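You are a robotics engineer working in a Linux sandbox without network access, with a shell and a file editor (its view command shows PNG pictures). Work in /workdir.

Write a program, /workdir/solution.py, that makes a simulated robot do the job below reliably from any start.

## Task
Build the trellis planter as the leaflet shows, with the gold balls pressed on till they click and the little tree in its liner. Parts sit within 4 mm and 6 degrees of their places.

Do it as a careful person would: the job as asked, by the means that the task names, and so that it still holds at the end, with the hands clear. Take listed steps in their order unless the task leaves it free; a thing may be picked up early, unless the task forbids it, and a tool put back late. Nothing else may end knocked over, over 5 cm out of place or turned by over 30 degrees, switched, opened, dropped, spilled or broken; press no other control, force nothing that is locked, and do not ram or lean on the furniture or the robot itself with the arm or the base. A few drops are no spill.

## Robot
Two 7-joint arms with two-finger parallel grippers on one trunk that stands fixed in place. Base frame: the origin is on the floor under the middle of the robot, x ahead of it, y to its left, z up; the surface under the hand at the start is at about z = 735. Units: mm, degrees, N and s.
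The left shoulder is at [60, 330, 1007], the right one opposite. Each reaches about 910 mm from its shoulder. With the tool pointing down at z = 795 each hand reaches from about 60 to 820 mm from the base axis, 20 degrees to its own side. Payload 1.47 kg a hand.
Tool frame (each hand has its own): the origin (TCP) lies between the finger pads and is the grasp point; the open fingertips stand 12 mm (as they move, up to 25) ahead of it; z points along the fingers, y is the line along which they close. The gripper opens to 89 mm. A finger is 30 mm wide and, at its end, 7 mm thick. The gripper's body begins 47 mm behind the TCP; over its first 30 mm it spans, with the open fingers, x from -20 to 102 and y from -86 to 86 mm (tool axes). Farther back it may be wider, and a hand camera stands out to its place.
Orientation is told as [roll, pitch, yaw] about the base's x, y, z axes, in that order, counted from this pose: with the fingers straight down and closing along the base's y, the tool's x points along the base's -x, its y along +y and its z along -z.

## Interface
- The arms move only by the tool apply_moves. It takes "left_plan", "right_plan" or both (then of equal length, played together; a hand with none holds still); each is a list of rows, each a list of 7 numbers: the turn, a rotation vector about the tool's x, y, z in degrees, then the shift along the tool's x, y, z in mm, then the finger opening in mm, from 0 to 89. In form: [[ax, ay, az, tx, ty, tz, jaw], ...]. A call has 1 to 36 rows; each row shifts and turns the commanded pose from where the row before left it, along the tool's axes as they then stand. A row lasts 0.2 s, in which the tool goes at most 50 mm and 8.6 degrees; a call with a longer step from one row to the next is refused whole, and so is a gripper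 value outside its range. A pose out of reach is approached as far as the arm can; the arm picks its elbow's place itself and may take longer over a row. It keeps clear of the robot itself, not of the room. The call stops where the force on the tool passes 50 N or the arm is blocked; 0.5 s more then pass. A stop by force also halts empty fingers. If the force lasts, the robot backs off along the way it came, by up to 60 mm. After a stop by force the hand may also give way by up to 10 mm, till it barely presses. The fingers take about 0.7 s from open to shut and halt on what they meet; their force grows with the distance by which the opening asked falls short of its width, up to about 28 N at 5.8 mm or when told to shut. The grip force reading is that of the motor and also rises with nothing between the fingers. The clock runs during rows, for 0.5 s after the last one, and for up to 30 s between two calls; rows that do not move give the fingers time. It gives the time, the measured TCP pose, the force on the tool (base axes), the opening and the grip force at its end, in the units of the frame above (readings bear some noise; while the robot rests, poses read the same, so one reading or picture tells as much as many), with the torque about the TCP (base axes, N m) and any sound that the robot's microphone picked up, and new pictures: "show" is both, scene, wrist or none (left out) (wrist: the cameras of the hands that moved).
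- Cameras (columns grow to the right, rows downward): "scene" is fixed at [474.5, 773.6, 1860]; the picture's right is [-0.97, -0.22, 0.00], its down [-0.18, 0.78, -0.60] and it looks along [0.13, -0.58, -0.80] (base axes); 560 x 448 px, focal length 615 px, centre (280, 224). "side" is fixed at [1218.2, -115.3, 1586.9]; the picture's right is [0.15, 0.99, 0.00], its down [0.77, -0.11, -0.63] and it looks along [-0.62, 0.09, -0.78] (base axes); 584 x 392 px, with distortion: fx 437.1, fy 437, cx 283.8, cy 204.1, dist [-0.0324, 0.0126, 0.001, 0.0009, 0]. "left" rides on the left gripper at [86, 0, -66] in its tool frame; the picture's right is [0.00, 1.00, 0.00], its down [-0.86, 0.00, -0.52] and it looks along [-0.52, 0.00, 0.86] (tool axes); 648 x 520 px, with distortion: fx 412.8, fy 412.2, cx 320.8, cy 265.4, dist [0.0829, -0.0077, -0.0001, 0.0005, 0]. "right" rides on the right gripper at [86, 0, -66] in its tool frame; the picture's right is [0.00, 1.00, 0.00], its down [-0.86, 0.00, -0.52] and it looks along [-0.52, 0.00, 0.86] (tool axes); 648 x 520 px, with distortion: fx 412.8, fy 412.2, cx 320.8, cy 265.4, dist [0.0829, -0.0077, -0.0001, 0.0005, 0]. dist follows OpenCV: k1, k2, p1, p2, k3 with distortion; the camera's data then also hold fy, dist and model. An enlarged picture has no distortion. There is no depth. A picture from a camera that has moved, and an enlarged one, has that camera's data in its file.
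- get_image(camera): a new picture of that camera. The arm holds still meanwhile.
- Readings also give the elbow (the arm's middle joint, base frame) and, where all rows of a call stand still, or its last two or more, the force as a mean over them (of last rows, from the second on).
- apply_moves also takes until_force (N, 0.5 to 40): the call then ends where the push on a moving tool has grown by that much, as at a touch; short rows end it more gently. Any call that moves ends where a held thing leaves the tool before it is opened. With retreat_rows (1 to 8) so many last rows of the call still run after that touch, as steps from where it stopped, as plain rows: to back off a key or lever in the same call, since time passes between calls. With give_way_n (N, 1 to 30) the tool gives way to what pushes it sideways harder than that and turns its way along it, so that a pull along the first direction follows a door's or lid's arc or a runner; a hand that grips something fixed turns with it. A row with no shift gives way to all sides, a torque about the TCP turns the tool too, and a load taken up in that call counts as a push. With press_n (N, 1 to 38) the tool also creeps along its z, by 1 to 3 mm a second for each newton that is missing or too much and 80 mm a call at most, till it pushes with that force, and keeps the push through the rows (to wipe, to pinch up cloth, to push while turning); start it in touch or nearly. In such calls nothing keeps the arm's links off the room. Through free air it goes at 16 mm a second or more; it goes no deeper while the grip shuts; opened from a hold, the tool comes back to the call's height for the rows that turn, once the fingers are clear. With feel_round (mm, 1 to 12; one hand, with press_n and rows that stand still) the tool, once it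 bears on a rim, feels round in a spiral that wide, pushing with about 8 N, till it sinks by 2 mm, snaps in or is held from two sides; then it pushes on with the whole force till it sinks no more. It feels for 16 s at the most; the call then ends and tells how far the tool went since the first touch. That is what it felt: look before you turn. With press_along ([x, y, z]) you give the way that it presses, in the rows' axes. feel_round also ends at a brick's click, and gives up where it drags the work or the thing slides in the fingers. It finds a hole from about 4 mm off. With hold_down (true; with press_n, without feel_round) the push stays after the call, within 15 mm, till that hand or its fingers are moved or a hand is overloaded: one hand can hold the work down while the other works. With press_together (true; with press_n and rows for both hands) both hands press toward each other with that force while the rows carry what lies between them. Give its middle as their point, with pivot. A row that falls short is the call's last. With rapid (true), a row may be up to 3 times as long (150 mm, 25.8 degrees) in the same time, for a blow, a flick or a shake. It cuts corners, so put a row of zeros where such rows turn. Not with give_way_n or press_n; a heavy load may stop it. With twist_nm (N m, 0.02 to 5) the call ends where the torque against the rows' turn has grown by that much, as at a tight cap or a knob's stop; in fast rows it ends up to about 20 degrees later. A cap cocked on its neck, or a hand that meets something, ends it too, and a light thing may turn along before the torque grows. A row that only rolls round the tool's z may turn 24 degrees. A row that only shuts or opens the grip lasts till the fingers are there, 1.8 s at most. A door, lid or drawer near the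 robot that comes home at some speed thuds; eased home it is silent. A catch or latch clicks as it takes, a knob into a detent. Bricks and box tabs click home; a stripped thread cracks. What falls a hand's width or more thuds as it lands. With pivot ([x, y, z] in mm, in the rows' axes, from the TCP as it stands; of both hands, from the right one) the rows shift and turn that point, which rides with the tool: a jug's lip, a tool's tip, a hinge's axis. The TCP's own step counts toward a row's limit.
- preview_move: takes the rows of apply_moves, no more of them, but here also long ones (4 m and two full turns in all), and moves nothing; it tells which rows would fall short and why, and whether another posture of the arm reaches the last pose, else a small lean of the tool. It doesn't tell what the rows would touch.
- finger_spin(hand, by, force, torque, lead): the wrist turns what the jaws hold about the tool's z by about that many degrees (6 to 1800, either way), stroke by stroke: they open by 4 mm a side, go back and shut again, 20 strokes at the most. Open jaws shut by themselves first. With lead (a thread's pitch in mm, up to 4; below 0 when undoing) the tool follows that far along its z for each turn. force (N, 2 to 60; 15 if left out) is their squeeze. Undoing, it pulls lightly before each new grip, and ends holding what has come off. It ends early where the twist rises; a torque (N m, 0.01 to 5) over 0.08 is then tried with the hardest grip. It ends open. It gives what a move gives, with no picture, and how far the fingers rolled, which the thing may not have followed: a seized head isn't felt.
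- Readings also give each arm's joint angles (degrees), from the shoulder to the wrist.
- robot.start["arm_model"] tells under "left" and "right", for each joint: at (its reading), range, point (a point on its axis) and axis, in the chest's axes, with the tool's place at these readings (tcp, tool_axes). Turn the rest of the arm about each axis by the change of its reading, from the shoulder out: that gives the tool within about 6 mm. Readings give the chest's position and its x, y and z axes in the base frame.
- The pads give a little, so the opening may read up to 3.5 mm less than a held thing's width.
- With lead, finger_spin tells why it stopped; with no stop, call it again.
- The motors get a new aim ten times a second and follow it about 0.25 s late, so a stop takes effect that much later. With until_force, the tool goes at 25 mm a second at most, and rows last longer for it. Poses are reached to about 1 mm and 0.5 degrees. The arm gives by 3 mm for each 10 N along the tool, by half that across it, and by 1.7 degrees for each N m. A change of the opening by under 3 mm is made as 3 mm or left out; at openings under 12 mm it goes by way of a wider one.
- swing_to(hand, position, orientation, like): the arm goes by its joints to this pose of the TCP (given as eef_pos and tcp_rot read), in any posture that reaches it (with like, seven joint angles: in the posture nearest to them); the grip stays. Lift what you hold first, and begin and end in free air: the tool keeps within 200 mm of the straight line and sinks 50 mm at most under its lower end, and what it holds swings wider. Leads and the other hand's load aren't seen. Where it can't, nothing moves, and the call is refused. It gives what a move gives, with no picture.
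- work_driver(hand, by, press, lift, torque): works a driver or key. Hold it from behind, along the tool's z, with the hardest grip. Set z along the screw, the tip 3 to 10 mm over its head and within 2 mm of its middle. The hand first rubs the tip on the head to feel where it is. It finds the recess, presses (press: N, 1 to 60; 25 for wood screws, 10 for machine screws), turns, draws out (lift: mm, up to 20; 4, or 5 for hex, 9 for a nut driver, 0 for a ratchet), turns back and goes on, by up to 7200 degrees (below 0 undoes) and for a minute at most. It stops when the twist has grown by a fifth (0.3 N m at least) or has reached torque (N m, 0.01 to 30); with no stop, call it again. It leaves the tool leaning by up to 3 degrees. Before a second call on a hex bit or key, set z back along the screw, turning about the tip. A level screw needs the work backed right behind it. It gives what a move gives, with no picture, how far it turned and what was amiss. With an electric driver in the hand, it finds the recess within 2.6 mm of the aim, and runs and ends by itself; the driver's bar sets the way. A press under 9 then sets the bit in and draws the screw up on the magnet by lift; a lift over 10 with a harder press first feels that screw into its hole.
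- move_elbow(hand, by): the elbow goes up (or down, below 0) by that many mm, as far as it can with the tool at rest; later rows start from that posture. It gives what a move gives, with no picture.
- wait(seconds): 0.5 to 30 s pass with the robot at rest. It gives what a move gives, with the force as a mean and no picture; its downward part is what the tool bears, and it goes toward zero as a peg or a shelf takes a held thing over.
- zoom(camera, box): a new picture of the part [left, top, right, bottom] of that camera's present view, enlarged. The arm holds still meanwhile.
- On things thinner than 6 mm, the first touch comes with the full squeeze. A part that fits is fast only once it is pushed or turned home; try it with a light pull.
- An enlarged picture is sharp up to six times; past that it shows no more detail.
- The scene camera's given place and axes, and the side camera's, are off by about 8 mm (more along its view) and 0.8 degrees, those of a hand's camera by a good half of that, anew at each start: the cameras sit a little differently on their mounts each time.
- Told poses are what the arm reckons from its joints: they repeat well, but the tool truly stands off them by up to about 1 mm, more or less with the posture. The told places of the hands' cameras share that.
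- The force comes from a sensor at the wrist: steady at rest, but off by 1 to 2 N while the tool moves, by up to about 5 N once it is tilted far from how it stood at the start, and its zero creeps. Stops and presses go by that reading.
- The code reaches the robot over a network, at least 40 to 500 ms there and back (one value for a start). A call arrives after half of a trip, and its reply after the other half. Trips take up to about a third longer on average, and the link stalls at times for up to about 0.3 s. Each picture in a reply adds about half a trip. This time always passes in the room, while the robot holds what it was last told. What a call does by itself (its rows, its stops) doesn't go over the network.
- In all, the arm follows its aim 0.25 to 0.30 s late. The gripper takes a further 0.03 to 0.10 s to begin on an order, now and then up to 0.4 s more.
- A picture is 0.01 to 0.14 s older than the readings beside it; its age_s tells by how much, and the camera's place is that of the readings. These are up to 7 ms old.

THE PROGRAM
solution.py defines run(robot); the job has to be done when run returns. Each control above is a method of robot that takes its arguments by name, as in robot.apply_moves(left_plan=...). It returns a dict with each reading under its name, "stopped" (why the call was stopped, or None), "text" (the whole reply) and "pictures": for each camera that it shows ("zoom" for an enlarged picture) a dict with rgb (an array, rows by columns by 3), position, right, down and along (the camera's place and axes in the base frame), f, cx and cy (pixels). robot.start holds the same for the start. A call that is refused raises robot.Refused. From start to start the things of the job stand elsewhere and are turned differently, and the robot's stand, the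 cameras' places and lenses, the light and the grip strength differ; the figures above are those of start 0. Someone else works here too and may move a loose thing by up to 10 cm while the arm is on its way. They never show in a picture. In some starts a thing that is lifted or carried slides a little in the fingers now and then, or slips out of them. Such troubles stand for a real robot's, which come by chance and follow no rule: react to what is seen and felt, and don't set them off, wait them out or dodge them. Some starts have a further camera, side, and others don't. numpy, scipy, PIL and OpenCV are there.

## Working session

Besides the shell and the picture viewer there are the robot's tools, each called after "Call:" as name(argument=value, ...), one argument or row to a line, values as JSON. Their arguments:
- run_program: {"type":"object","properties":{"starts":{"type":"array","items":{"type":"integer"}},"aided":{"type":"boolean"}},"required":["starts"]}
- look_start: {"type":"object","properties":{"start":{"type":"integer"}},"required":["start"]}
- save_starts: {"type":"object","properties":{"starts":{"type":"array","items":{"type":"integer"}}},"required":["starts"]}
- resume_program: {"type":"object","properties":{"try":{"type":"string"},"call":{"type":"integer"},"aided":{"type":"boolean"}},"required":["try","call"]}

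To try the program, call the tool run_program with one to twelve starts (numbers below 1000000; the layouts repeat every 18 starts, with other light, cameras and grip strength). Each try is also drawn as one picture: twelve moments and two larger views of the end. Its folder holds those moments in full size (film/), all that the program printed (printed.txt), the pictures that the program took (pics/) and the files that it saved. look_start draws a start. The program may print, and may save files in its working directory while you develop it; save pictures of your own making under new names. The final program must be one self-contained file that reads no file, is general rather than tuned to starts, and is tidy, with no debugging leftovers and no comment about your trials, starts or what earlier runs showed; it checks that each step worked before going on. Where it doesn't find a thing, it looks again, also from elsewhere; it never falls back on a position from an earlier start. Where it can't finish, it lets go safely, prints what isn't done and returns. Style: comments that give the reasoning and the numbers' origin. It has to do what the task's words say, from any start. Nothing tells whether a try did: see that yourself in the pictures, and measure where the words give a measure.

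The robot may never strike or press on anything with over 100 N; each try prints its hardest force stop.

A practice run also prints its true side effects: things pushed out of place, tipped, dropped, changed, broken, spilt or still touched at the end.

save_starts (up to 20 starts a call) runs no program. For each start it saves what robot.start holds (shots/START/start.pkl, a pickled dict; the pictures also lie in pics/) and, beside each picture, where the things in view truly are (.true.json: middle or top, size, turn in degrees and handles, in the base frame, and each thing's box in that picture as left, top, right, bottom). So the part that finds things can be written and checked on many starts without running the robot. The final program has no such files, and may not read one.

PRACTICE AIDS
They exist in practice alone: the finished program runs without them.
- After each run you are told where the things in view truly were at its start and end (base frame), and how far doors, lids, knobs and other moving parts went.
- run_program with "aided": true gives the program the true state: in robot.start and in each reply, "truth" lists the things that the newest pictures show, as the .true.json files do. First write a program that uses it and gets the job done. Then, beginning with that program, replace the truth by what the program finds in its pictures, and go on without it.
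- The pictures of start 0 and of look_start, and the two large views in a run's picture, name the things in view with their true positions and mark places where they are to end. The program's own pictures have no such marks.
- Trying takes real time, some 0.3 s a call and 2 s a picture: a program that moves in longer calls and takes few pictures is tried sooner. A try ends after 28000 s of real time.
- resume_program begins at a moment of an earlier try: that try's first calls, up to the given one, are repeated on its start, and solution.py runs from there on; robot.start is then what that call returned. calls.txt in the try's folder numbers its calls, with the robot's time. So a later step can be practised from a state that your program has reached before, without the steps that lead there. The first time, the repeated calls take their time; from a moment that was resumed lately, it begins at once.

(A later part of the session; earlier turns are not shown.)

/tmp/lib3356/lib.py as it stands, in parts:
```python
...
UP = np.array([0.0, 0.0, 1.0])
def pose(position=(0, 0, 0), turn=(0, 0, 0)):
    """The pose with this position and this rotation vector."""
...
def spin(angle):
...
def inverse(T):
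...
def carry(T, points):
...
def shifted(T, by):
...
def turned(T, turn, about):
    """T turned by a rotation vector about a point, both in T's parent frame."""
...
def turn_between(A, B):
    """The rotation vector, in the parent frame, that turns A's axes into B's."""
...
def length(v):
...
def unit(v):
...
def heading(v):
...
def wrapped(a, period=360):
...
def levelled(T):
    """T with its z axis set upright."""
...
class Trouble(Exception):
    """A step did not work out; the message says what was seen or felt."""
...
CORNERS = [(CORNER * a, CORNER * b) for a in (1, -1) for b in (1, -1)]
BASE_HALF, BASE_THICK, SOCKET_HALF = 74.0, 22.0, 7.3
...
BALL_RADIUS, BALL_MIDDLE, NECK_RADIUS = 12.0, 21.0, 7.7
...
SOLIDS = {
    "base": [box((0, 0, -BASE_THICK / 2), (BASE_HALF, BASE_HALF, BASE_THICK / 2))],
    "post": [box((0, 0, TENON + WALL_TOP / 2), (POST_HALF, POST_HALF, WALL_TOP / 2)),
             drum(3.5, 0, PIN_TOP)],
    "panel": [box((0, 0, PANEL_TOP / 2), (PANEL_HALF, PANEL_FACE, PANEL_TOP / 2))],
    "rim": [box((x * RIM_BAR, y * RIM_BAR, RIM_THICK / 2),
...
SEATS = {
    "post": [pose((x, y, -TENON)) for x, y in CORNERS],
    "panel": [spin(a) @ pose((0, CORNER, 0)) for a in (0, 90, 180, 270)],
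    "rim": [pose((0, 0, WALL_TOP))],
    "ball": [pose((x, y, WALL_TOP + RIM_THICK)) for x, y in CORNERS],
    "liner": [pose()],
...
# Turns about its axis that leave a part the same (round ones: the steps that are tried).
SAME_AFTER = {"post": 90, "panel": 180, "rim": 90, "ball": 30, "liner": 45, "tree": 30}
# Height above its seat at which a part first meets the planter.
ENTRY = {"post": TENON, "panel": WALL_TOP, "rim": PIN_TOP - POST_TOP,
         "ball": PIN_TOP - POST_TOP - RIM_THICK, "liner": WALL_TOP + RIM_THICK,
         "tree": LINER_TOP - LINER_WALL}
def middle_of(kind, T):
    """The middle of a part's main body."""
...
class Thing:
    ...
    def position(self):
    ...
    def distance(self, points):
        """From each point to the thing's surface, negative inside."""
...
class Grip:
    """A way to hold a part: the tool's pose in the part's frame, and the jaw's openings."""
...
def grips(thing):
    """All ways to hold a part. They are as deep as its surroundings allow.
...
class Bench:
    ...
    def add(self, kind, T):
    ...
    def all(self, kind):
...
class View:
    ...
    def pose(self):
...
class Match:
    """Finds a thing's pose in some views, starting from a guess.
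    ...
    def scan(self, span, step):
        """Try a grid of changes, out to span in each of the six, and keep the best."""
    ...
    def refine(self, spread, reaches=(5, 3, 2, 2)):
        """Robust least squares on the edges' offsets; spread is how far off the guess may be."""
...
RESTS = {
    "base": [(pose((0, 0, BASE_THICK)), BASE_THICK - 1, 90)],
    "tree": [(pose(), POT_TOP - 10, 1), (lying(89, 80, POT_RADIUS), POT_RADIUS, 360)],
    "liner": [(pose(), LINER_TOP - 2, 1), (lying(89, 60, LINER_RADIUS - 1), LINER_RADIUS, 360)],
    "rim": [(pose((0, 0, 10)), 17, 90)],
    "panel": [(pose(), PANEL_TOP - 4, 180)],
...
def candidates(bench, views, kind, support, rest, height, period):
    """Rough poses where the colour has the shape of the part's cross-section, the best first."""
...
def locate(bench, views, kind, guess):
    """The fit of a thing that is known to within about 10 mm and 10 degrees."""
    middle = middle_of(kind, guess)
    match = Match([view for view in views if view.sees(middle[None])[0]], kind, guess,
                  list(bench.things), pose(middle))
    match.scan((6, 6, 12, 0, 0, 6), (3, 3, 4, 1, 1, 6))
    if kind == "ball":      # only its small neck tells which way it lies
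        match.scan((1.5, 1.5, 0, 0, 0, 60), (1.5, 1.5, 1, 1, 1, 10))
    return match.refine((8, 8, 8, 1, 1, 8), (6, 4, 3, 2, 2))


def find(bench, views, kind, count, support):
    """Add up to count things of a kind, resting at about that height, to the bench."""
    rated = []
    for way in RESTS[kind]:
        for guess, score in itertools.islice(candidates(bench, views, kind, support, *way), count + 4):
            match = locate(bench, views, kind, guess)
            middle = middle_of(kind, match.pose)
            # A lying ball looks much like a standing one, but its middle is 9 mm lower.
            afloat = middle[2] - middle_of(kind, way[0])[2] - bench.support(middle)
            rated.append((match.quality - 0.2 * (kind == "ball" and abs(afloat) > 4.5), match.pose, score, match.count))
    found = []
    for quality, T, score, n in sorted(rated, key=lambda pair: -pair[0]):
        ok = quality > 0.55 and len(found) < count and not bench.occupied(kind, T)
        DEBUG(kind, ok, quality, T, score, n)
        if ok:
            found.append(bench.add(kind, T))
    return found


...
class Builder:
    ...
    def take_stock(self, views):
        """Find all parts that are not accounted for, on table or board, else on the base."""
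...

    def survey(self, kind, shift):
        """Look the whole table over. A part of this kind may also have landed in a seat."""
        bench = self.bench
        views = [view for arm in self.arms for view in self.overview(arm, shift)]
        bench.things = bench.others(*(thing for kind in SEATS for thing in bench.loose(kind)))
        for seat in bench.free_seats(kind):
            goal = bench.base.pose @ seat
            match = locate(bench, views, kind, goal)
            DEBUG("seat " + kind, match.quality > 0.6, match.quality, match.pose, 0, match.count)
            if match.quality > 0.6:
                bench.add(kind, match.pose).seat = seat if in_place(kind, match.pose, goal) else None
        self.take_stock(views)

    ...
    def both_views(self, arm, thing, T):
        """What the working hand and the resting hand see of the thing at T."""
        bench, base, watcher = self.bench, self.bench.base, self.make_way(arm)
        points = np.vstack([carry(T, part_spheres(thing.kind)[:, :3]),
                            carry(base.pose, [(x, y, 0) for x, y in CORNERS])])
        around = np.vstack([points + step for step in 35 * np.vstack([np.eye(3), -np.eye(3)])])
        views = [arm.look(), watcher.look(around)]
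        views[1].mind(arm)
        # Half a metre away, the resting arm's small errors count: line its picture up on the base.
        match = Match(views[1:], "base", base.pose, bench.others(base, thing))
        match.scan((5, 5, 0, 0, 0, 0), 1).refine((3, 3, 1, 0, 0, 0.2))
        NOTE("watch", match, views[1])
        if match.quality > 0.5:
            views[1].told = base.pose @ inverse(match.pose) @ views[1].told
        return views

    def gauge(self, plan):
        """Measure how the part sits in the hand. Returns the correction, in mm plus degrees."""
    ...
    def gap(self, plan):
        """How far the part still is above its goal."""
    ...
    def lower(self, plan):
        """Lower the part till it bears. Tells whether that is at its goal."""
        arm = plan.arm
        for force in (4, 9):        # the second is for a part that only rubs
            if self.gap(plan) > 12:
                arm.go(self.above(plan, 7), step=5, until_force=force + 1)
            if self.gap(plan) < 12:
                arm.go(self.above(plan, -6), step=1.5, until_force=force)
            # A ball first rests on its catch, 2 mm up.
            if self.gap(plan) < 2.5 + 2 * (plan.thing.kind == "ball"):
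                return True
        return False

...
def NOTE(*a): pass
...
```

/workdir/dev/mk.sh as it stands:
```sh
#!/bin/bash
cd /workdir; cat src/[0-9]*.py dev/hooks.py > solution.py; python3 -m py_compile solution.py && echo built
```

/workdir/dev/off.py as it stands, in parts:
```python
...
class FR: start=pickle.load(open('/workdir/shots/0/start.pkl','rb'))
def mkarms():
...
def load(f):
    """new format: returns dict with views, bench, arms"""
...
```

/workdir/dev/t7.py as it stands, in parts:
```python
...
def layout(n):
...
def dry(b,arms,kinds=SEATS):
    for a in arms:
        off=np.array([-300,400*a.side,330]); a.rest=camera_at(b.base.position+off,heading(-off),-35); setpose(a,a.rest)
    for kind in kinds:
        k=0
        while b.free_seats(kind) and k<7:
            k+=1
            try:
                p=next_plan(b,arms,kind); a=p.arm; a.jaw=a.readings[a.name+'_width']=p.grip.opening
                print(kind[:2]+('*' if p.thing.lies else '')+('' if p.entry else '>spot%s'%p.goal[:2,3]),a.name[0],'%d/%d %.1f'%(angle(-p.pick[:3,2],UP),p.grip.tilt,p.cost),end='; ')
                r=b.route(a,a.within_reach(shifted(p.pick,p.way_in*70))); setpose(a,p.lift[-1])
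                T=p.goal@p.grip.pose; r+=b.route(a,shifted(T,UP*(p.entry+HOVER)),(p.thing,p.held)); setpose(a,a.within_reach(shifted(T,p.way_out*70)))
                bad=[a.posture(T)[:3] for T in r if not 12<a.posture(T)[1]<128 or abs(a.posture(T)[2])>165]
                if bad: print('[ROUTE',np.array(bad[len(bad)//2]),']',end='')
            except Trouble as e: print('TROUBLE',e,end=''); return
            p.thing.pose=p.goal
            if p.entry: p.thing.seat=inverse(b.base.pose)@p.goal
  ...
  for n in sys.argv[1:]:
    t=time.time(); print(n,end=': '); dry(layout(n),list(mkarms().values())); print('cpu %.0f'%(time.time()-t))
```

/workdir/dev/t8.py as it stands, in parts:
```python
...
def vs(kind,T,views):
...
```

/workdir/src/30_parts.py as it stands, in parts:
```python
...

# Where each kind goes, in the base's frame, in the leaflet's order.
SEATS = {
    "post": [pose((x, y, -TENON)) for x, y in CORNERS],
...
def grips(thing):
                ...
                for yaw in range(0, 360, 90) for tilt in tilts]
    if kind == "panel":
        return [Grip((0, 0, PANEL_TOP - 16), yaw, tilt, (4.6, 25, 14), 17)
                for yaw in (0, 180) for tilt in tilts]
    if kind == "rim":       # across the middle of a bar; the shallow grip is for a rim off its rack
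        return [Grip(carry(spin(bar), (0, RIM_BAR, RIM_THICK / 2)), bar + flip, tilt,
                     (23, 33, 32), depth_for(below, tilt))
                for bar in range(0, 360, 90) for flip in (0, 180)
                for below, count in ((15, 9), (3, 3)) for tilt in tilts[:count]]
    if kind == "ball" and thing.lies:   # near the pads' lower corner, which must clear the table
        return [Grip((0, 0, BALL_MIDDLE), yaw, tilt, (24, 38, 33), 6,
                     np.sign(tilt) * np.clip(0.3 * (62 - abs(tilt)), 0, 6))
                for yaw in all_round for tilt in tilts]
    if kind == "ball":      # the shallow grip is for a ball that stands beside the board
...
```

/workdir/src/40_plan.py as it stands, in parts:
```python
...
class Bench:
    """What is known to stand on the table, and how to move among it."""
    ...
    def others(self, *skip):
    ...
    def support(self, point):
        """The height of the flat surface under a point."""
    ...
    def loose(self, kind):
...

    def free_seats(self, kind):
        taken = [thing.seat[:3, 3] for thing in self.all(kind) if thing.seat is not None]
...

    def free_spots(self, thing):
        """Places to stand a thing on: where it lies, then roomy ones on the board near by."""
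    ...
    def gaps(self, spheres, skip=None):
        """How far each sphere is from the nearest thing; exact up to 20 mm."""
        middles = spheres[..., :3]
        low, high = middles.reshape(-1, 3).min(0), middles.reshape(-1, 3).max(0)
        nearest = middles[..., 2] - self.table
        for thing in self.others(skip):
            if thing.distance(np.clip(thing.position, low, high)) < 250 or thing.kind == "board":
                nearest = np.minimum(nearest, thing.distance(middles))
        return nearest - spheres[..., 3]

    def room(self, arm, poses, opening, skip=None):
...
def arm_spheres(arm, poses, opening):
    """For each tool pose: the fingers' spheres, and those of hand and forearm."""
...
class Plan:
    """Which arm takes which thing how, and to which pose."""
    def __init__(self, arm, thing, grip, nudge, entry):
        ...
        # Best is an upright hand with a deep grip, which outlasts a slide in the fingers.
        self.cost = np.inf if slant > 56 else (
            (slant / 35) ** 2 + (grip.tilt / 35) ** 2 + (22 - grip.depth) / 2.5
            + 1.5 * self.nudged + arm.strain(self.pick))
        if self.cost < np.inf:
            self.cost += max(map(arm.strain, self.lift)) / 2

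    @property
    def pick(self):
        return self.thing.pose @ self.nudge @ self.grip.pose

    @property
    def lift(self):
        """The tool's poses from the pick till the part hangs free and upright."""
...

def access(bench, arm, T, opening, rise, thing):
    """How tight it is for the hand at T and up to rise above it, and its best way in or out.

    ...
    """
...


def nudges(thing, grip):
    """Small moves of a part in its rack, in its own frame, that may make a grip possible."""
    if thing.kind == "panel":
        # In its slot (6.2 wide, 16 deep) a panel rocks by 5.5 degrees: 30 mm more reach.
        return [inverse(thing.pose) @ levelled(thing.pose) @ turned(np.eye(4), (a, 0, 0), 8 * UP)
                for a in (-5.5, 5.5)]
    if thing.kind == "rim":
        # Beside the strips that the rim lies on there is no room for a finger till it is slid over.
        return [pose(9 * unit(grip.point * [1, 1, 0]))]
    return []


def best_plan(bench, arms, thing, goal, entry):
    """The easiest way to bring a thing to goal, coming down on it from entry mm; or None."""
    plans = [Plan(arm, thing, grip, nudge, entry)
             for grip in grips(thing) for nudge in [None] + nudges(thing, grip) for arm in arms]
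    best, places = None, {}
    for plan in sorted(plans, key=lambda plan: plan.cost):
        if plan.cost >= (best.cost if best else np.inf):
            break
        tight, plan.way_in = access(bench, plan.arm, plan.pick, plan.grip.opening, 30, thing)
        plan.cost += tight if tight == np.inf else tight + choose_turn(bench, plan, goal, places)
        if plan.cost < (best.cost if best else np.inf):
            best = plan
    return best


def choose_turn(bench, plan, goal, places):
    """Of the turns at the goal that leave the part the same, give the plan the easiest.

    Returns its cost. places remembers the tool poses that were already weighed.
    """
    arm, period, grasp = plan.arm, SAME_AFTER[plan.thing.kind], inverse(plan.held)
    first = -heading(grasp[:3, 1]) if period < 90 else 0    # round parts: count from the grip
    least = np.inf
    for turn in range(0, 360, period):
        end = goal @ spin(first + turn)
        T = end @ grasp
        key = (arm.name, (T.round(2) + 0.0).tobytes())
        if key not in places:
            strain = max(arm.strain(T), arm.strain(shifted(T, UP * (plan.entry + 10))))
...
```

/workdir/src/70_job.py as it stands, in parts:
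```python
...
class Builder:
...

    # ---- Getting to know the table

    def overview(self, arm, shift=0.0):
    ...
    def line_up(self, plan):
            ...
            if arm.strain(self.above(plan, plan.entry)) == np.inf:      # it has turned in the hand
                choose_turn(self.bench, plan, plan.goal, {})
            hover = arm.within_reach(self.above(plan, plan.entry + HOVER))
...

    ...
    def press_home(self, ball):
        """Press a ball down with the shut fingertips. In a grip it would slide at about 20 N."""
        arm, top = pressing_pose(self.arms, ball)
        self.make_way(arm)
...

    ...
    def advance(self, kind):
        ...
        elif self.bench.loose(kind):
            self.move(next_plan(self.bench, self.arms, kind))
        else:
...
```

```bash
cd /workdir/dev; cat > t11.py <<'E'
from t7 import *
b=layout(sys.argv[1]); arms=list(mkarms().values())
for k in ('post','panel'):
    for t,s in zip(b.all(k),SEATS[k]): t.pose=b.base.pose@s; t.seat=s
for t in b.things:
    if t.kind in('ball','tree','liner','rim','base'): print(t.kind,t.position,'%.0f'%heading(t.pose[:3,0]))
th=b.all('rim')[0]
for grip in grips(th):
  for nudge in [None]+nudges(th,grip):
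    for arm in arms:
        p=Plan(arm,th,grip,nudge,ENTRY['rim'])
        if p.cost<np.inf:
            f,h=arm_spheres(arm,[p.pick],grip.opening)
            print(arm.name,carry(th.pose,grip.point),grip.tilt,'%.1f'%grip.depth,p.nudged,'c %.1f'%p.cost,'gaps %.1f %.1f'%(b.gaps(f,th).min(),b.gaps(h,th).min()),'%.1f'%access(b,arm,p.pick,grip.opening,30,th)[0],'%.1f'%choose_turn(b,p,b.base.pose@SEATS['rim'][0],{}))
E
python3 t11.py 15; grep -A14 'PLAN rim' ../runs/008_start3/log.txt | sed 's/ q \[[^]]*\]//' | cut -c1-150
```

```text
rim [794. -60. 759.] -90
liner [ 707. -210.  745.] 49
tree [ 723. -393.  745.] 96
ball [556.3 369.7 742.9] -148
ball [589.  90. 745.] 178
ball [664.  75. 745.] -55
ball [512. 138. 735.] -12
base [615. -60. 767.] 0
left [794.    0.5 763.5] -30 8.7 False c 8.5 gaps -4.1 -27.1 inf 0.2
right [794.    0.5 763.5] -30 8.7 False c 8.6 gaps -4.1 -27.1 inf 0.2
left [794.    0.5 763.5] -30 8.7 True c 9.8 gaps 3.4 -20.0 inf 0.2
right [794.    0.5 763.5] -30 8.7 True c 10.3 gaps 3.4 -20.0 inf 0.2
left [794.    0.5 763.5] -40 7.0 False c 9.5 gaps -4.1 -32.8 inf 0.2
right [794.    0.5 763.5] -40 7.0 False c 9.5 gaps -4.1 -32.8 inf 0.2
left [794.    0.5 763.5] -40 7.0 True c 11.1 gaps 3.1 -29.3 inf 0.2
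right [794.    0.5 763.5] -40 7.0 True c 10.8 gaps 3.1 -29.3 inf 0.2
left [794.    0.5 763.5] 30 8.7 False c 7.4 gaps -4.1 -7.6 inf 0.2
right [794.    0.5 763.5] 30 8.7 False c 7.4 gaps -4.1 -7.6 inf 0.2
left [794.    0.5 763.5] 30 8.7 True c 8.7 gaps 3.4 -7.5 inf 0.2
right [794.    0.5 763.5] 30 8.7 True c 9.2 gaps 3.4 -7.5 inf 0.2
left [794.    0.5 763.5] 40 7.0 False c 9.0 gaps -4.1 -32.8 inf 0.2
right [794.    0.5 763.5] 40 7.0 False c 9.0 gaps -4.1 -32.8 inf 0.2
left [794.    0.5 763.5] 40 7.0 True c 10.6 gaps 3.1 -29.3 inf 0.2
right [794.    0.5 763.5] 40 7.0 True c 10.4 gaps 3.1 -29.3 inf 0.2
right [733.5 -60.  763.5] -10 12.6 False c 5.4 gaps 4.1 -11.4 inf 0.2
right [733.5 -60.  763.5] -10 12.6 True c 6.4 gaps 4.0 -15.2 inf 0.2
right [733.5 -60.  763.5] -20 10.5 False c 6.0 gaps 4.5 -21.9 inf 0.2
right [733.5 -60.  763.5] -20 10.5 True c 7.0 gaps 4.1 -26.8 inf 0.2
left [733.5 -60.  763.5] 30 8.7 True c 10.0 gaps 4.1 -17.5 inf 0.2
right [733.5 -60.  763.5] -30 8.7 False c 7.0 gaps 4.7 -29.1 inf 0.2
right [733.5 -60.  763.5] -30 8.7 True c 8.3 gaps 4.1 -35.1 inf 0.2
left [733.5 -60.  763.5] 40 7.0 False c 10.2 gaps 4.7 -9.0 inf 0.2
left [733.5 -60.  763.5] 40 7.0 True c 11.2 gaps 4.1 -18.0 inf 0.2
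right [733.5 -60.  763.5] -40 7.0 False c 8.6 gaps 4.7 -33.1 inf 0.2
right [733.5 -60.  763.5] -40 7.0 True c 10.1 gaps 4.1 -39.9 inf 0.2
right [733.5 -60.  763.5] -10 0.4 False c 10.3 gaps 15.9 -13.2 inf 0.0
right [733.5 -60.  763.5] -10 0.4 True c 11.3 gaps 9.6 -17.2 inf 0.0
right [733.5 -60.  763.5] 10 12.6 False c 5.4 gaps 4.1 -8.8 inf 0.2
right [733.5 -60.  763.5] 10 12.6 True c 6.4 gaps 4.0 -12.8 inf 0.2
right [733.5 -60.  763.5] 20 10.5 False c 6.0 gaps 4.5 -8.8 inf 0.2
right [733.5 -60.  763.5] 20 10.5 True c 7.0 gaps 4.1 -12.8 inf 0.2
right [733.5 -60.  763.5] 30 8.7 False c 7.0 gaps 4.7 -8.8 inf 0.2
right [733.5 -60.  763.5] 30 8.7 True c 8.3 gaps 4.1 -17.5 inf 0.2
left [733.5 -60.  763.5] -30 8.7 True c 10.0 gaps 4.1 -17.5 inf 0.2
right [733.5 -60.  763.5] 40 7.0 False c 8.6 gaps 4.7 -18.9 inf 0.2
right [733.5 -60.  763.5] 40 7.0 True c 10.1 gaps 4.1 -22.7 inf 0.2
left [733.5 -60.  763.5] -40 7.0 False c 10.2 gaps 4.7 -9.0 inf 0.2
left [733.5 -60.  763.5] -40 7.0 True c 11.2 gaps 4.1 -18.0 inf 0.2
right [733.5 -60.  763.5] 10 0.4 False c 10.3 gaps 15.9 -8.8 inf 0.0
right [733.5 -60.  763.5] 10 0.4 True c 11.3 gaps 9.6 -12.8 inf 0.0
right [ 794.  -120.5  763.5] 20 10.5 False c 5.3 gaps -4.1 4.4 inf 0.2
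right [ 794.  -120.5  763.5] 20 10.5 True c 6.8 gaps 3.1 -2.1 inf 0.2
right [ 794.  -120.5  763.5] 30 8.7 False c 7.0 gaps -4.1 -7.6 inf 0.2
right [ 794.  -120.5  763.5] 30 8.7 True c 8.6 gaps 3.4 -14.7 inf 0.2
PLAN rim right [793.3  -9.9 759.6] tilt 0 -> [614.5 -10.  866.2] grip 20 cost 6.9 nudged
294 ap l 552 36  [383.7 292.0 1090.5] [4.4 -34.3 -61.4] F [0.9 0.4 -0.8] w 14.1 0.3  
295 ap l 554 5  [375.1 302.0 1090.6] [-0.3 -34.9 -52.8] F [0.5 0.5 -0.9] w 14.1 0.1  
296 ap l 555 1  [375.1 302.0 1090.5] [-0.3 -34.9 -52.8] F [0.5 0.5 -1.0] w 88.8 0.1  
297 ap r 563 32  [789.7 -79.8 847.1] [-0.1 19.9 179.9] F [0.0 0.5 0.4] w 32.3 0.1  
  PRE rim q 0.99 n 288 [-0.2 -0.2 -0.3 -0.2 -0.2  0.1] vs [-0.9 -0.1  0.6] tilt 0.3/0
300 ap r 565 3  [788.6 -79.6 824.3] [0.1 20.4 -179.5] F [0.2 0.5 0.4] w 32.3 0.0  
301 ap r 568 11 until=6 [788.8 -70.0 789.9] [0.1 20.4 -180.0] F [0.2 0.5 0.6] w 32.3 0.1  
302 ap r 569 1  [788.9 -70.0 790.1] [0.1 20.4 -180.0] F [0.1 0.3 0.5] w 22.7 28.0  
303 ap r 571 6  [788.9 -80.1 790.1] [0.2 20.4 -179.4] F [-0.2 0.2 1.2] w 22.7 27.9  
304 ap r 572 1  [789.6 -80.4 789.7] [0.0 19.9 -179.5] F [-0.1 0.1 0.5] w 33.3 0.0  
305 ap r 574 5 until=6 [787.7 -79.0 776.8] [0.2 20.4 -179.9] F [0.2 0.4 0.3] w 33.3 0.1  
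306 ap r 575 1  [787.8 -79.0 777.0] [0.2 20.4 -179.9] F [0.6 0.2 0.7] w 22.7 27.8  
307 ap r 577 7  [789.8 -79.6 806.8] [0.2 20.4 -179.9] F [-0.1 0.5 -0.2] w 22.7 27.8  
308 ap r 582 24  [675.6 -15.5 918.8] [-0.4 20.2 -89.9] F [-0.1 0.2 -0.2] w 22.7 27.8  
```

```bash
cd /workdir && cat > dev/ed.py <<'E'
def sub(f,a,b):
    f='/workdir/'+f; s=open(f).read(); assert s.count(a)>=1,(f,a); open(f,'w').write(s.replace(a,b))
def between(f,a,b,new):
    f='/workdir/'+f; s=open(f).read(); i=s.index(a); j=s.index(b,i) if b else len(s); open(f,'w').write(s[:i]+new+s[j:])
G,A,K,P,V,F,J=('src/'+n+'.py' for n in ('10_geometry','20_arm','30_parts','40_plan','50_vision','60_find','70_job'))
E
cd dev; python3 - <<'E'
from ed import *
between(P,'def access(',None,'''def nudges(thing, grip):
    """Small moves of a part in its rack, in its own frame, that may make a grip possible."""
    if thing.kind == "panel":
        # In its slot (6.2 wide, 16 deep) a panel rocks by 5.5 degrees: 30 mm more reach.
        return [inverse(thing.pose) @ levelled(thing.pose) @ turned(np.eye(4), (a, 0, 0), 8 * UP)
                for a in (-5.5, 5.5)]
    if thing.kind == "rim":
        # Beside the strips that the rim lies on there is no room for a finger till it is slid over.
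        return [pose(by * unit(grip.point * [1, 1, 0])) for by in (9, 22)]
    return []


class Planner:
    """Weighs the ways to move parts, for the bench as it now stands."""

    def __init__(self, bench, arms):
        self.bench, self.arms = bench, arms
        self.weighed = {}       # many plans share a tool pose

    def access(self, plan, T, opening, rise):
        """What it costs to work at T and up to rise above it, and the best way in or out.

        The way, straight up or back along the fingers, always lies in the plane of the pads.
        """
        arm, key = plan.arm, (plan.arm.name, opening, (T.round(2) + 0.0).tobytes())
        if key not in self.weighed:
            strain = max(arm.strain(T), arm.strain(shifted(T, UP * rise)))
            room, best = 0.5, None
            for way in (-T[:3, 2], unit(UP - T[2, 1] * T[:3, 1])):
                if strain < np.inf and room < 12:
                    poses = [shifted(T, UP * h) for h in np.linspace(0, rise, 2 + int(rise / 30))]
                    poses += [shifted(T, way * d) for d in (12, 25, 45, 70)]
                    here = min(self.bench.room(arm, poses, opening, plan.thing), 12)
                    if here > room:
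                        room, best = here, way
                if plan.thing.kind == "tree" or T[2, 2] < -0.999:   # a crown may stand over the hand
                    break
            self.weighed[key] = (np.inf if best is None else strain + (12 - room) / 6), best
        return self.weighed[key]

    def choose_turn(self, plan, goal):
        """Of the turns at the goal that leave the part the same, take the easiest. Returns its cost."""
        period, grasp = SAME_AFTER[plan.thing.kind], inverse(plan.held)
        first = -heading(grasp[:3, 1]) if period < 90 else 0    # round parts: count from the grip
        least = np.inf
        for turn in range(0, 360, period):
            end = goal @ spin(first + turn)
            cost, way = self.access(plan, end @ grasp, plan.grip.release, plan.entry + 10)
            if cost < least:
                least, plan.goal, plan.way_out = cost, end, way
        return least

    def best_plan(self, thing, goal, entry):
        """The easiest way to bring a thing to goal, coming down on it from entry mm; or None."""
        plans = [Plan(arm, thing, grip, nudge, entry) for grip in grips(thing)
                 for nudge in [None] + nudges(thing, grip) for arm in self.arms]
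        best, least = None, np.inf
        for plan in sorted(plans, key=lambda plan: plan.cost):
            if plan.cost < least:
                cost, plan.way_in = self.access(plan, plan.pick, plan.grip.opening, 20)
                plan.cost += cost
            if plan.cost < least:
                plan.cost += max(map(plan.arm.strain, plan.lift)) / 2 + self.choose_turn(plan, goal)
            if plan.cost < least:
                best, least = plan, plan.cost
        return best

    def seat_plans(self, thing):
        """For each free seat, the plan that builds the thing in there, or None."""
        # A lying ball can be held by the very fingertips only, so it is first stood up.
        too_loose = thing.kind == "ball" and thing.lies
        return [None if too_loose else
                self.best_plan(thing, self.bench.base.pose @ seat, ENTRY[thing.kind])
                for seat in self.bench.free_seats(thing.kind)]

    def stopover(self, thing):
        """A plan that stands a thing where a new grip or the other hand gets it to a seat; or None."""
        for spot in self.bench.free_spots(thing):
            plan = self.best_plan(thing, spot, 0)
            if plan:
                before, thing.pose = thing.pose, plan.goal
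                onward = self.seat_plans(thing)
                thing.pose = before
                if any(onward):
                    return plan
        return None

    def next_plan(self, kind):
        """The next move for a kind of part: to a free seat, else to a stopover."""
        things = self.bench.loose(kind)
        table = [self.seat_plans(thing) for thing in things]
        # Parts are paired with seats as a whole, so that none is left with a seat it can't reach.
        pairings = [[row[j] for row, j in zip(table, order)]
                    for order in itertools.permutations(range(len(table[0])))]
        plans = min(pairings, key=lambda plans: sum(plan.cost if plan else 99 for plan in plans))
        if not any(plans):
            plans = [self.stopover(thing) for thing in things]
        if not any(plans):
            raise Trouble(f"neither hand can take a {kind} from where it is")
        return min(filter(None, plans), key=lambda plan: plan.cost)

    def pressing_pose(self, ball):
        """The arm, and its pose, that best sets the shut fingertips flat on top of a ball."""
        options = []
        for arm, yaw, tilt in itertools.product(self.arms, range(0, 360, 15), range(-12, 13, 4)):
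            T = Grip(middle_of("ball", ball.pose), yaw, tilt, (0, 0, 0), -BALL_RADIUS).pose
            detour = length((T - arm.tool)[:3, 3]) / 300 + length(turn_between(T, arm.tool)) / 300
            options.append((arm.strain(shifted(T, 12 * UP)) + (tilt / 6) ** 2 + detour, arm, T))
        cost, arm, T = min(options, key=lambda option: option[0])
        if cost == np.inf:
            raise Trouble("neither hand reaches the top of a ball")
        return arm, T


''')
between(P,'        self.cost = np.inf if slant','    @property\n    def pick','''        self.cost = np.inf if slant > 56 else (
            (slant / 35) ** 2 + (grip.tilt / 35) ** 2 + (22 - grip.depth) / 2.5
            + length(self.nudge[:3, 3]) / 10 + self.nudged)

''')
sub(P,'''        middles = spheres[..., :3]
        low, high = middles.reshape(-1, 3).min(0), middles.reshape(-1, 3).max(0)
        nearest = middles[..., 2] - self.table
        for thing in self.others(skip):
            if thing.distance(np.clip(thing.position, low, high)) < 250 or thing.kind == "board":
                nearest = np.minimum(nearest, thing.distance(middles))
        return nearest - spheres[..., 3]
''','''        middles, radii = spheres[..., :3], spheres[..., 3]
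        nearest = middles[..., 2] - self.table
        for thing in self.others(skip):
            offsets = middles - thing.position
            near = np.einsum("...i,...i", offsets, offsets) < (EXTENT[thing.kind] + radii + 20) ** 2
            if near.any():
                nearest[near] = np.minimum(nearest[near], thing.distance(middles[near]))
        return nearest - radii
''')
sub(K,'''
# Where each kind goes''','''EXTENT = {kind: max(length(middle) + length(half) for _, middle, half in solids)
          for kind, solids in SOLIDS.items()}

# Where each kind goes''')
sub(K,'''                for below, count in ((15, 9), (3, 3)) for tilt in tilts[:count]]''','''                for below, most in ((15, 40), (3, 20)) for tilt in range(-most, most + 1, 5)]''')
sub(J,"choose_turn(self.bench, plan, plan.goal, {})","self.planner.choose_turn(plan, plan.goal)")
sub(J,"pressing_pose(self.arms, ball)","self.planner.pressing_pose(ball)")
sub(J,"next_plan(self.bench, self.arms, kind)","self.planner.next_plan(kind)")
sub(J,'''    # ---- Getting to know the table
''','''    @property
    def planner(self):
        return Planner(self.bench, self.arms)

    # ---- Getting to know the table
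''')
sub('dev/t7.py',"next_plan(b,arms,kind)","Planner(b,arms).next_plan(kind)")
sub('dev/t7.py',"p.grip.tilt,p.cost),end","p.grip.tilt,p.cost)+('n%.0f'%length(p.nudge[:3,3]))*p.nudged,end")
E
(timeout 500 python3 t7.py 0 1 2 3 4 5 6 7 8 > /tmp/o1 &  timeout 500 python3 t7.py 9 10 11 12 13 14 15 16 17 > /tmp/o2; wait); cat /tmp/o1 /tmp/o2 | sed 's/po .* pa \(.*\); ri /pa \1 ri /'
```

```text
0: pa l 11/10 4.9n1 ri r 19/20 9.4n9; ba l 0/0 4.5; ba l 0/0 4.5; ba r 0/0 4.6; ba l 29/30 7.6; li r 0/0 8.5; tr r 9/10 0.2; cpu 16
1: pa l 5/0 4.8n1 ri l 14/15 8.4n9; ba l 0/0 4.5; ba l 0/0 4.5; ba l 0/0 4.5; ba l 9/10 5.0; li>spot[ 750. -190.] r 19/20 5.9; li r 0/0 9.6; tr l 19/20 0.7; cpu 16
2: pa l 11/10 4.9n1 ri l 19/20 9.8n9; ba l 0/0 4.5; ba l 0/0 4.5; ba l 9/10 5.0; ba r 19/-20 6.4; li r 0/0 8.5; tr r 9/10 0.2; cpu 24
3: pa l 11/10 4.9n1 ri r 19/20 9.4n9; ba l 0/0 4.5; ba l 0/0 4.5; ba l 0/0 4.9; ba r 9/10 5.4; li r 0/0 8.5; tr*>spot[ 714.  -435.7] r 32/60 7.8; tr r 9/10 0.2; cpu 22
4: pa l 11/10 4.9n1 ri r 19/20 9.4n9; ba l 0/0 4.5; ba r 0/0 4.6; ba l 9/-10 5.0; [ROUTE [638.9 130.3 -15.2] ]ba*>spot[527.4 453.3] l 18/60 13.2; ba l 0/0 4.9; li>spot[ 750. -170.] r 29/30 6.7; li r 0/0 8.5; tr r 9/10 0.2; cpu 19
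5: pa l 5/0 4.8n1 ri l 14/15 8.4n9; ba l 0/0 4.5; ba l 0/0 4.5; ba l 0/0 4.5; ba l 9/10 5.0; li>spot[ 750. -220.] r 19/20 6.3; li r 0/0 9.6; tr l 19/20 0.7; cpu 21
6: pa l 30/-30 8.6n1 ri r 14/15 8.2n9; ba l 0/0 4.5; ba r 19/-20 6.0; ba l 19/20 6.8; ba*>spot[638.1 322.6] l 18/60 12.6; ba l 29/30 7.5; li r 0/0 8.5; tr r 19/20 0.7; cpu 18
7: pa l 11/10 4.9n1 ri l 19/20 9.8n9; ba l 0/0 4.5; ba l 0/0 4.5; ba l 9/10 5.0; ba l 29/30 7.5; li r 0/0 8.5; tr r 9/10 0.2; cpu 16
8: pa l 20/-20 6.4n1 ri r 19/20 8.8n9; ba l 0/0 4.7; ba l 0/0 6.8; ba l 9/10 7.7; ba*>spot[624.  401.5] l 18/60 12.9; ba l 19/20 6.5; li r 0/0 8.5; tr r 9/10 0.2; cpu 15
9: pa l 11/10 4.9n1 ri l 19/20 10.3n9; ba l 0/0 4.5; ba l 9/10 5.0; ba l 9/10 5.0; ba l 19/20 7.1; li r 0/0 8.6; tr r 9/10 0.2; cpu 16
10: pa l 5/0 4.8n1 ri l 14/15 8.4n9; ba l 0/0 4.5; ba l 0/0 4.5; ba r 9/10 5.2; ba l 0/0 6.8; li r 0/0 9.6; tr r 19/20 1.3; cpu 20
11: pa l 11/10 4.9n1 ri r 19/20 9.4n9; ba l 0/0 4.5; ba l 0/0 4.5; ba l 9/10 5.0; ba l 29/-30 7.7; li>spot[ 750. -230.] r 19/20 5.9; li r 0/0 8.5; tr r 9/10 0.2; cpu 24
12: pa l 5/0 4.8n1 ri l 14/15 8.4n9; ba l 0/0 4.5; ba l 0/0 4.5; ba l 0/0 4.5; ba l 19/-20 6.4; [ROUTE [639.2 132.2  48.6] ]li r 0/0 10.7; tr r 19/20 0.7; cpu 23
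13: pa l 11/10 4.9n1 ri r 19/20 9.4n9; ba l 0/0 4.5; ba l 0/0 4.5; ba l 9/10 4.6; ba*>spot[603.8 372.9] l 19/60 12.8; ba l 9/10 6.1; li r 0/0 10.3; tr r 9/10 0.2; cpu 15
14: pa l 11/10 4.9n1 ri l 19/20 9.8n9; ba l 0/0 4.5; ba l 0/0 4.5; ba l 19/20 6.9; ba*>spot[623.6 446.2] l 18/60 12.6; ba l 9/10 6.1; li r 0/0 8.5; tr r 9/10 0.2; cpu 12
15: pa l 20/-20 6.4n1 ri r 14/15 9.2n9; ba r 0/0 4.5; ba l 0/0 4.5; ba r 0/0 6.8; ba*>spot[545.4 387.2] l 18/60 13.1; ba l 9/10 5.0; li r 0/0 8.5; tr r 9/10 0.2; cpu 19
16: pa l 5/0 4.7n1 ri l 19/20 8.8n9; ba l 0/0 4.5; ba l 0/0 4.5; ba l 0/0 4.5; ba l 29/-30 7.3; li>spot[ 750. -150.] r 19/20 5.9; li r 0/0 8.7; tr r 19/20 0.7; cpu 26
17: pa l 5/0 4.8n1 ri l 14/15 8.4n9; ba l 0/0 4.5; ba l 0/0 4.5; ba l 0/0 4.5; ba l 29/30 7.3; li l 0/0 9.3; tr*>spot[ 714.  -337.2] r 32/60 8.0; tr r 19/20 0.7; cpu 17
```

```bash
cd /workdir/dev; python3 - <<'E'
from ed import *
sub(K,'"liner": 45,','"liner": 5,')
sub(J,'''            if self.gap(plan) < 2.5 + 2 * (plan.thing.kind == "ball"):
                return True
''','''            if self.gap(plan) < 2.5 + 2 * (plan.thing.kind == "ball"):
                return self.gap(plan) > -4.5        # else it has met nothing
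''')
sub(J,'''        for seat in bench.free_seats(kind):
            goal = bench.base.pose @ seat
''','''        self.follow_base(views)
        for seat in bench.free_seats(kind):
            goal = bench.base.pose @ seat
''')
sub(J,'''    def survey(self''','''    def follow_base(self, views):
        """Check where the base is. If it was moved, what is built on it went along."""
        bench, base = self.bench, self.bench.base
        rough = candidates(Bench(), views, "base", base.position[2] - BASE_THICK, *RESTS["base"][0])
        for T in itertools.chain([base.pose], (T for T, _ in itertools.islice(rough, 3))):
            turn = wrapped(heading(T[:3, 0]) - heading(base.pose[:3, 0]), 90)
            guess = shifted(base.pose @ spin(turn), (T - base.pose)[:3, 3])
            built = [Thing(thing.kind, guess @ thing.seat) for thing in bench.built()]
            match = Match(views, "base", guess, built).scan((8, 8, 0, 0, 0, 6), 2)
            NOTE("base", match.refine((5, 5, 0, 0, 0, 3)).quality, match.change)
            if match.refine((5, 5, 0, 0, 0, 3)).quality > 0.55:
                # A smaller change is within the error of these far views.
                if np.abs(carry(match.pose - base.pose, [(x, y, 0) for x, y in CORNERS])).max() > 1.5:
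                    base.pose = match.pose
                    for thing in bench.built():
                        thing.pose = base.pose @ thing.seat
                return

    def survey(self''')
sub(P,'''    def free_seats''','''    def built(self):
        return [thing for thing in self.things if thing.seat is not None]

    def free_seats''')
sub(J,'''            views[1].told = base.pose @ inverse(match.pose) @ views[1].told
''','''            views[1].told = base.pose @ inverse(match.pose) @ views[1].told
        elif match.quality < 0.35 and match.count > 45:
            raise Trouble("the base is no longer where it was")
''')
E
cat > t12.py <<'E'
"""offline: take_stock / follow_base on saved stock pkls"""
from t8 import *
lib.NOTE=lambda t,a,b: print('   ',t,'%.2f'%a,b)
for f in sys.argv[1:]:
    d=load(f); B=Builder(FR); B.bench=b=d['bench']; t=time.time()
    out=[]
    lib.DEBUG=lambda kind,ok,q,T=None,s=0,n=0: out.append('%s%s %.2f%s'%('' if ok else '!',kind[:2],q,str(np.round(vs(kind,T,d['views'])[0]).astype(int)).replace(' ','') if ok and length(vs(kind,T,d['views'])[0])>3 else '')) if (ok and (kind in('ball','liner','tree') or q<.7)) or (not ok and q>.48) else None
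    if b.built():
        true=b.base.pose; B.follow_base(d['views'])
        b.base.pose=shifted(true@spin(20),(60,-50,0))
        for x in b.built(): x.pose=b.base.pose@x.seat
        B.follow_base(d['views']); print('   refound',(b.base.pose-true)[:3,3],turn_between(b.base.pose,true))
    B.take_stock(d['views']); print(f[-16:-10],'; '.join(out),'cpu %.0f'%(time.time()-t))
E
R=../runs; (python3 t12.py $R/008_start[2-4]/00??_stock.pkl $R/008_start3/0269_stock.pkl $R/008_start3/0545_stock.pkl >/tmp/o1 & python3 t12.py $R/008_start[5-7]/00??_stock.pkl $R/008_start6/0[4-5]??_stock.pkl > /tmp/o2; wait); cat /tmp/o1 /tmp/o2; python3 t7.py 1 4 5 | sed 's/po .*; ba [^;]*;//'; grep -h watch $R/008*/log.txt | awk '$3<0.6{print $3,$5}' | sort | uniq -c | head -20
```

```text
2/0068 tr 0.85; li 0.70; pa 0.63[00-7]; ba 0.88; ba 0.86; ba 0.81; ba 0.78 cpu 12
3/0068 tr 0.67; li 0.70; ba 0.89; ba 0.89; ba 0.88; ba 0.86 cpu 12
4/0068 tr 0.83; li 0.74; pa 0.69; pa 0.69; pa 0.65; pa 0.65; ba 0.92; ba 0.87; ba 0.86; ba 0.69 cpu 11
    base 0.92 [ 0.1 -0.1  0.   0.  -0.   0.1]
    base 0.17 [-5.1  9.1 -0.   0.  -0.   3.3]
    base 0.91 [-0.4 -0.1  0.   0.  -0.   0.2]
   refound [ 0.1 -0.1  0. ] [-0.   0.  -0.1]
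3/0269 tr 0.67; li 0.69; ba 0.90; ba 0.88; ba 0.87; ba 0.82 cpu 11
    base 0.88 [-0.3 -0.5  0.   0.  -0.  -0.4]
    base 0.17 [-1.7  6.7  0.   0.   0.   1.4]
    base 0.33 [-3.6  4.9 -0.  -0.  -0.   0.3]
    base 0.35 [-3.6  2.4  0.  -0.  -0.   0.2]
    base 0.30 [-6.2  4.9  0.   0.  -0.   0.4]
   refound [ 60. -50.   0.] [  0.  -0. -20.]
3/0545 tr 0.71 cpu 4
5/0068 tr 0.82; li 0.69; ba 0.87; ba 0.84; ba 0.83; ba 0.78 cpu 13
6/0069 tr 0.88[-1-13]; li 0.68; pa 0.69; pa 0.69; pa 0.67; ba 0.80; ba 0.80; ba 0.79; ba 0.65 cpu 11
7/0068 tr 0.78; li 0.64; ba 0.88; ba 0.87; ba 0.84; ba 0.81 cpu 13
    base 0.83 [-1.2 -0.9 -0.   0.   0.  -0.1]
    base 0.11 [ 1.  -1.7 -0.  -0.   0.   2.8]
    base 0.84 [-1.8  0.6 -0.   0.   0.  -0.2]
   refound [-1.2 -0.9 -0. ] [-0.  -0.   0.1]
6/0424 tr 0.82; li 0.70; ba 0.74; ba 0.71 cpu 7
    base 0.78 [ 2.  -1.4 -0.  -0.   0.  -0.2]
    base 0.15 [-1.1  1.5 -0.   0.  -0.   3.6]
    base 0.77 [ 1.3  0.1 -0.  -0.   0.  -0.2]
   refound [ 2.  -1.4 -0. ] [ 0.  -0.   0.2]
6/0483 tr 0.78[-1-22]; li 0.70; ba 0.80; ba 0.73 cpu 7
    base 0.87 [-0.1 -0.8  0.   0.  -0.  -0.1]
    base 0.10 [-0.8  2.6 -0.  -0.   0.   3.5]
    base 0.86 [-0.8 -1.9  0.   0.  -0.  -0.2]
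   refound [-0.1 -0.9  0. ] [-0.   0.   0.1]
6/0542 tr 0.77; li 0.70; ba 0.76; ba 0.72 cpu 7
1:  li>spot[ 750. -190.] r 19/20 5.9; li r 0/0 9.6; tr l 19/20 0.7; cpu 23
4:  li>spot[ 750. -170.] r 29/30 6.7; li r 0/0 8.5; tr r 9/10 0.2; cpu 30
5:  li>spot[ 750. -220.] r 19/20 6.3; li r 0/0 9.6; tr l 19/20 0.7; cpu 26
```

```bash
cd /workdir; python3 - <<'E'
import json
d=json.load(open('shots/6/pics/000_scene.true.json')) if __import__('os').path.exists('shots/6/pics/000_scene.true.json') else json.load(open(__import__('glob').glob('shots/6/pics/*scene*.true.json')[0]))
print({k:v for k,v in d.items() if k!='things'})
seen=set()
for t in d['things']:
    if t['name'] not in seen: seen.add(t['name']); print({k:v for k,v in t.items() if k!='box'})
E
ls shots/6/pics
```

```text
{'time_s': 0.0}
{'name': 'grooved post', 'centre': [560.0, -282.0, 813.0], 'size': [21.0, 21.0, 136.0], 'yaw': -90.0, 'tilt': 0, 'foot_top_z': [745.0, 881.0]}
{'name': 'trellis panel', 'centre': [625.0, 170.0, 794.0], 'size': [102.0, 5.0, 98.0], 'yaw': -90.0, 'tilt': 0, 'foot_top_z': [745.0, 843.0]}
{'name': 'planter rim', 'centre': [794.0, -110.0, 763.0], 'size': [144.0, 144.0, 9.0], 'yaw': -90.0, 'tilt': 0, 'foot_top_z': [759.0, 768.0]}
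{'name': 'zinc liner', 'centre': [697.0, -266.0, 805.0], 'size': [90.0, 87.0, 120.0], 'yaw': 2.0, 'tilt': 0, 'foot_top_z': [745.0, 865.0]}
{'name': 'silk box tree', 'centre': [779.0, -430.0, 853.0], 'size': [78.0, 78.0, 216.0], 'yaw': -170.0, 'tilt': 0, 'foot_top_z': [745.0, 961.0]}
{'name': 'ball finial', 'centre': [682.0, 51.0, 761.0], 'size': [24.0, 24.0, 33.0], 'yaw': 80.0, 'tilt': 0, 'foot_top_z': [745.0, 778.0]}
{'name': 'planter base', 'centre': [615.0, -110.0, 756.0], 'size': [148.0, 148.0, 22.0], 'yaw': -90.0, 'tilt': 0, 'foot_top_z': [745.0, 767.0]}
000_left.json
000_left.png
000_left.true.json
000_right.json
000_right.png
000_right.true.json
000_scene.json
000_scene.png
000_scene.true.json
000_side.json
000_side.png
000_side.true.json
```

View /workdir/start0/pics/000_side.png

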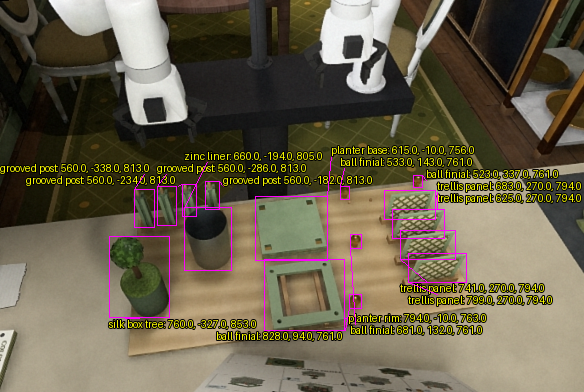

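```bash
cd /workdir/dev; python3 - <<'E'
from ed import *
sub(K,'"liner": 5,','"liner": 45,')
sub(J,".max() > 1.5:",".max() > 3.5:")
sub(J,'''            NOTE("base", match.refine((5, 5, 0, 0, 0, 3)).quality, match.change)
            if match.refine((5, 5, 0, 0, 0, 3)).quality > 0.55:
''','''            if match.refine((5, 5, 0, 0, 0, 3)).quality > 0.55:
                NOTE("base", match.quality, match.change)
''')
sub(F,'''"rim": [(pose((0, 0, 10)), 17, 90)],''','''"rim": [(pose((0, 0, 14)), 20, 90), (pose(), 7, 90)],     # on its rack, or off it''')
sub(F,"match.scan((6, 6, 12, 0, 0, 6), (3, 3, 4, 1, 1, 6))","match.scan((6, 6, 10, 0, 0, 6), (3, 3, 5, 1, 1, 6))")
sub(F,'''            match = locate(bench, views, kind, guess)
            middle''','''            guess = shifted(guess, UP * (bench.support(middle_of(kind, guess)) - support))
            match = locate(bench, views, kind, guess)
            middle''')
E
R=../runs; (python3 t12.py $R/008_start[2-4]/00??_stock.pkl $R/007*/00??_stock.pkl >/tmp/o1 & python3 t12.py $R/008_start[5-7]/00??_stock.pkl $R/008_start6/0424_stock.pkl > /tmp/o2; wait); cat /tmp/o1 /tmp/o2; cat t5.py | head -30; ./mk.sh
```

```text
2/0068 tr 0.85; li 0.70; !ri 0.93; !ri 0.48; ba 0.90; ba 0.86; ba 0.81; ba 0.77 cpu 13
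3/0068 tr 0.66; li 0.70; !ri 0.93; pa 0.69[-106]; ba 0.91; ba 0.89; ba 0.88; ba 0.86; !ba 0.48 cpu 13
4/0068 tr 0.83; li 0.74; !ri 0.89; pa 0.69; pa 0.69; pa 0.65; pa 0.65; ba 0.87; ba 0.86; ba 0.86; ba 0.76; !ba 0.50 cpu 12
0/0069 tr 0.82; li 0.71; !ri 0.91; pa 0.65[-118]; ba 0.85; ba 0.81; ba 0.72; ba 0.71 cpu 14
1/0071 tr 0.84; li 0.65; !ri 0.89; ba 0.89; ba 0.89; ba 0.88; ba 0.84 cpu 14
5/0068 tr 0.84; li 0.69; !ri 0.91; ba 0.88; ba 0.84; ba 0.83; ba 0.78 cpu 14
6/0069 tr 0.88[-1-13]; li 0.68; !ri 0.88; pa 0.70; pa 0.69; pa 0.67; ba 0.81; ba 0.80; ba 0.80; ba 0.65 cpu 12
7/0068 tr 0.78; li 0.64; !ri 0.93; ba 0.87; ba 0.87; ba 0.84; ba 0.81 cpu 14
    base 0.83 [-1.2 -0.9 -0.   0.   0.  -0.1]
    base 0.84 [-1.8  0.6 -0.   0.   0.  -0.2]
   refound [-1.2 -0.9 -0. ] [-0.  -0.   0.1]
6/0424 tr 0.82; li 0.70; ba 0.74; ba 0.71 cpu 7
from off import *
import lib
verbose=len(sys.argv)==2
def D(kind,ok,q,T=None,s=0,n=0):
    if kind=='cal': print(' cal n',ok,'rms %.2f'%q.fun.std(),q.fun[:-6].reshape(-1,16).std(1),end=''); return
    if verbose and q>.4: print(' ',kind,ok,'q %.2f n %d s %.2f'%(q,n,s),T[:3,3],'tilt %.0f'%angle(T[:3,2],UP))
    Q.setdefault(kind,[]).append((ok,q,s))
lib.DEBUG=D
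H={'post':68,'panel':49,'rim':4.5,'liner':60,'tree':108,'ball':16.5,'base':-11}
for run in sys.argv[1:]:
    Q={}; print(run)
    arms=mkarms(); V=[loadv(f,arms) for f in sorted(glob.glob(run+'/*sur.pkl'))]; C=[loadv(f,arms) for f in sorted(glob.glob(run+'/*cal.pkl'))]
    truth=np.array([t['centre'] for v in V for t in v.meta['truth'] if 'centre' in t]); bench=Bench()
    t=time.time(); base=(find(bench,V[:6],'base',1,745) or find(bench,V[6:],'base',1,745))[0]
    b=[calibrate(a,[v for v in V+C if v.arm is a],base.pose) for a in arms.values()]
    base.pose=shifted(b[0],(b[1]-b[0])[:3,3]/2)
    for a,x in zip(arms.values(),b): a.bias=a.bias+(base.pose-x)[:3,3]
    m=Match(V,'board',pose(base.position+[80,0,-22]),[base]).scan((12,12,0,0,0,0),2).refine((5,5,1,.1,.1,1)); print('\n board %.2f'%m.quality,m.change,'bias',a.bias)
    bench.add('board',m.pose); bench.front=m.pose[0,3]-215
    for kind in list(RESTS)[1:]: find(bench,V,kind,len(SEATS[kind]),base.position[2]-25)
    for kind in RESTS:
        e=[min((carry(th.pose,(0,0,H[kind]))-truth),key=length) for th in bench.all(kind)]
        print(' ',kind,len(e),'%.1f'%max(map(length,e+[0])), 'q%.2f s%.2f rej%.2f'%(min([q for o,q,s in Q[kind] if o]+[9]),min([s for o,q,s in Q[kind] if o]+[9]),max([q for o,q,s in Q[kind] if not o]+[0])),end=';')
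    print('t %.0f'%(time.time()-t))
    if verbose: sheet([draw(v,[(t.kind,t.pose,(255,0,255)) for t in bench.things],bench.things,False,960) for v in (V[3],V[10])],'/workdir/dev/a.png',2)
built
```

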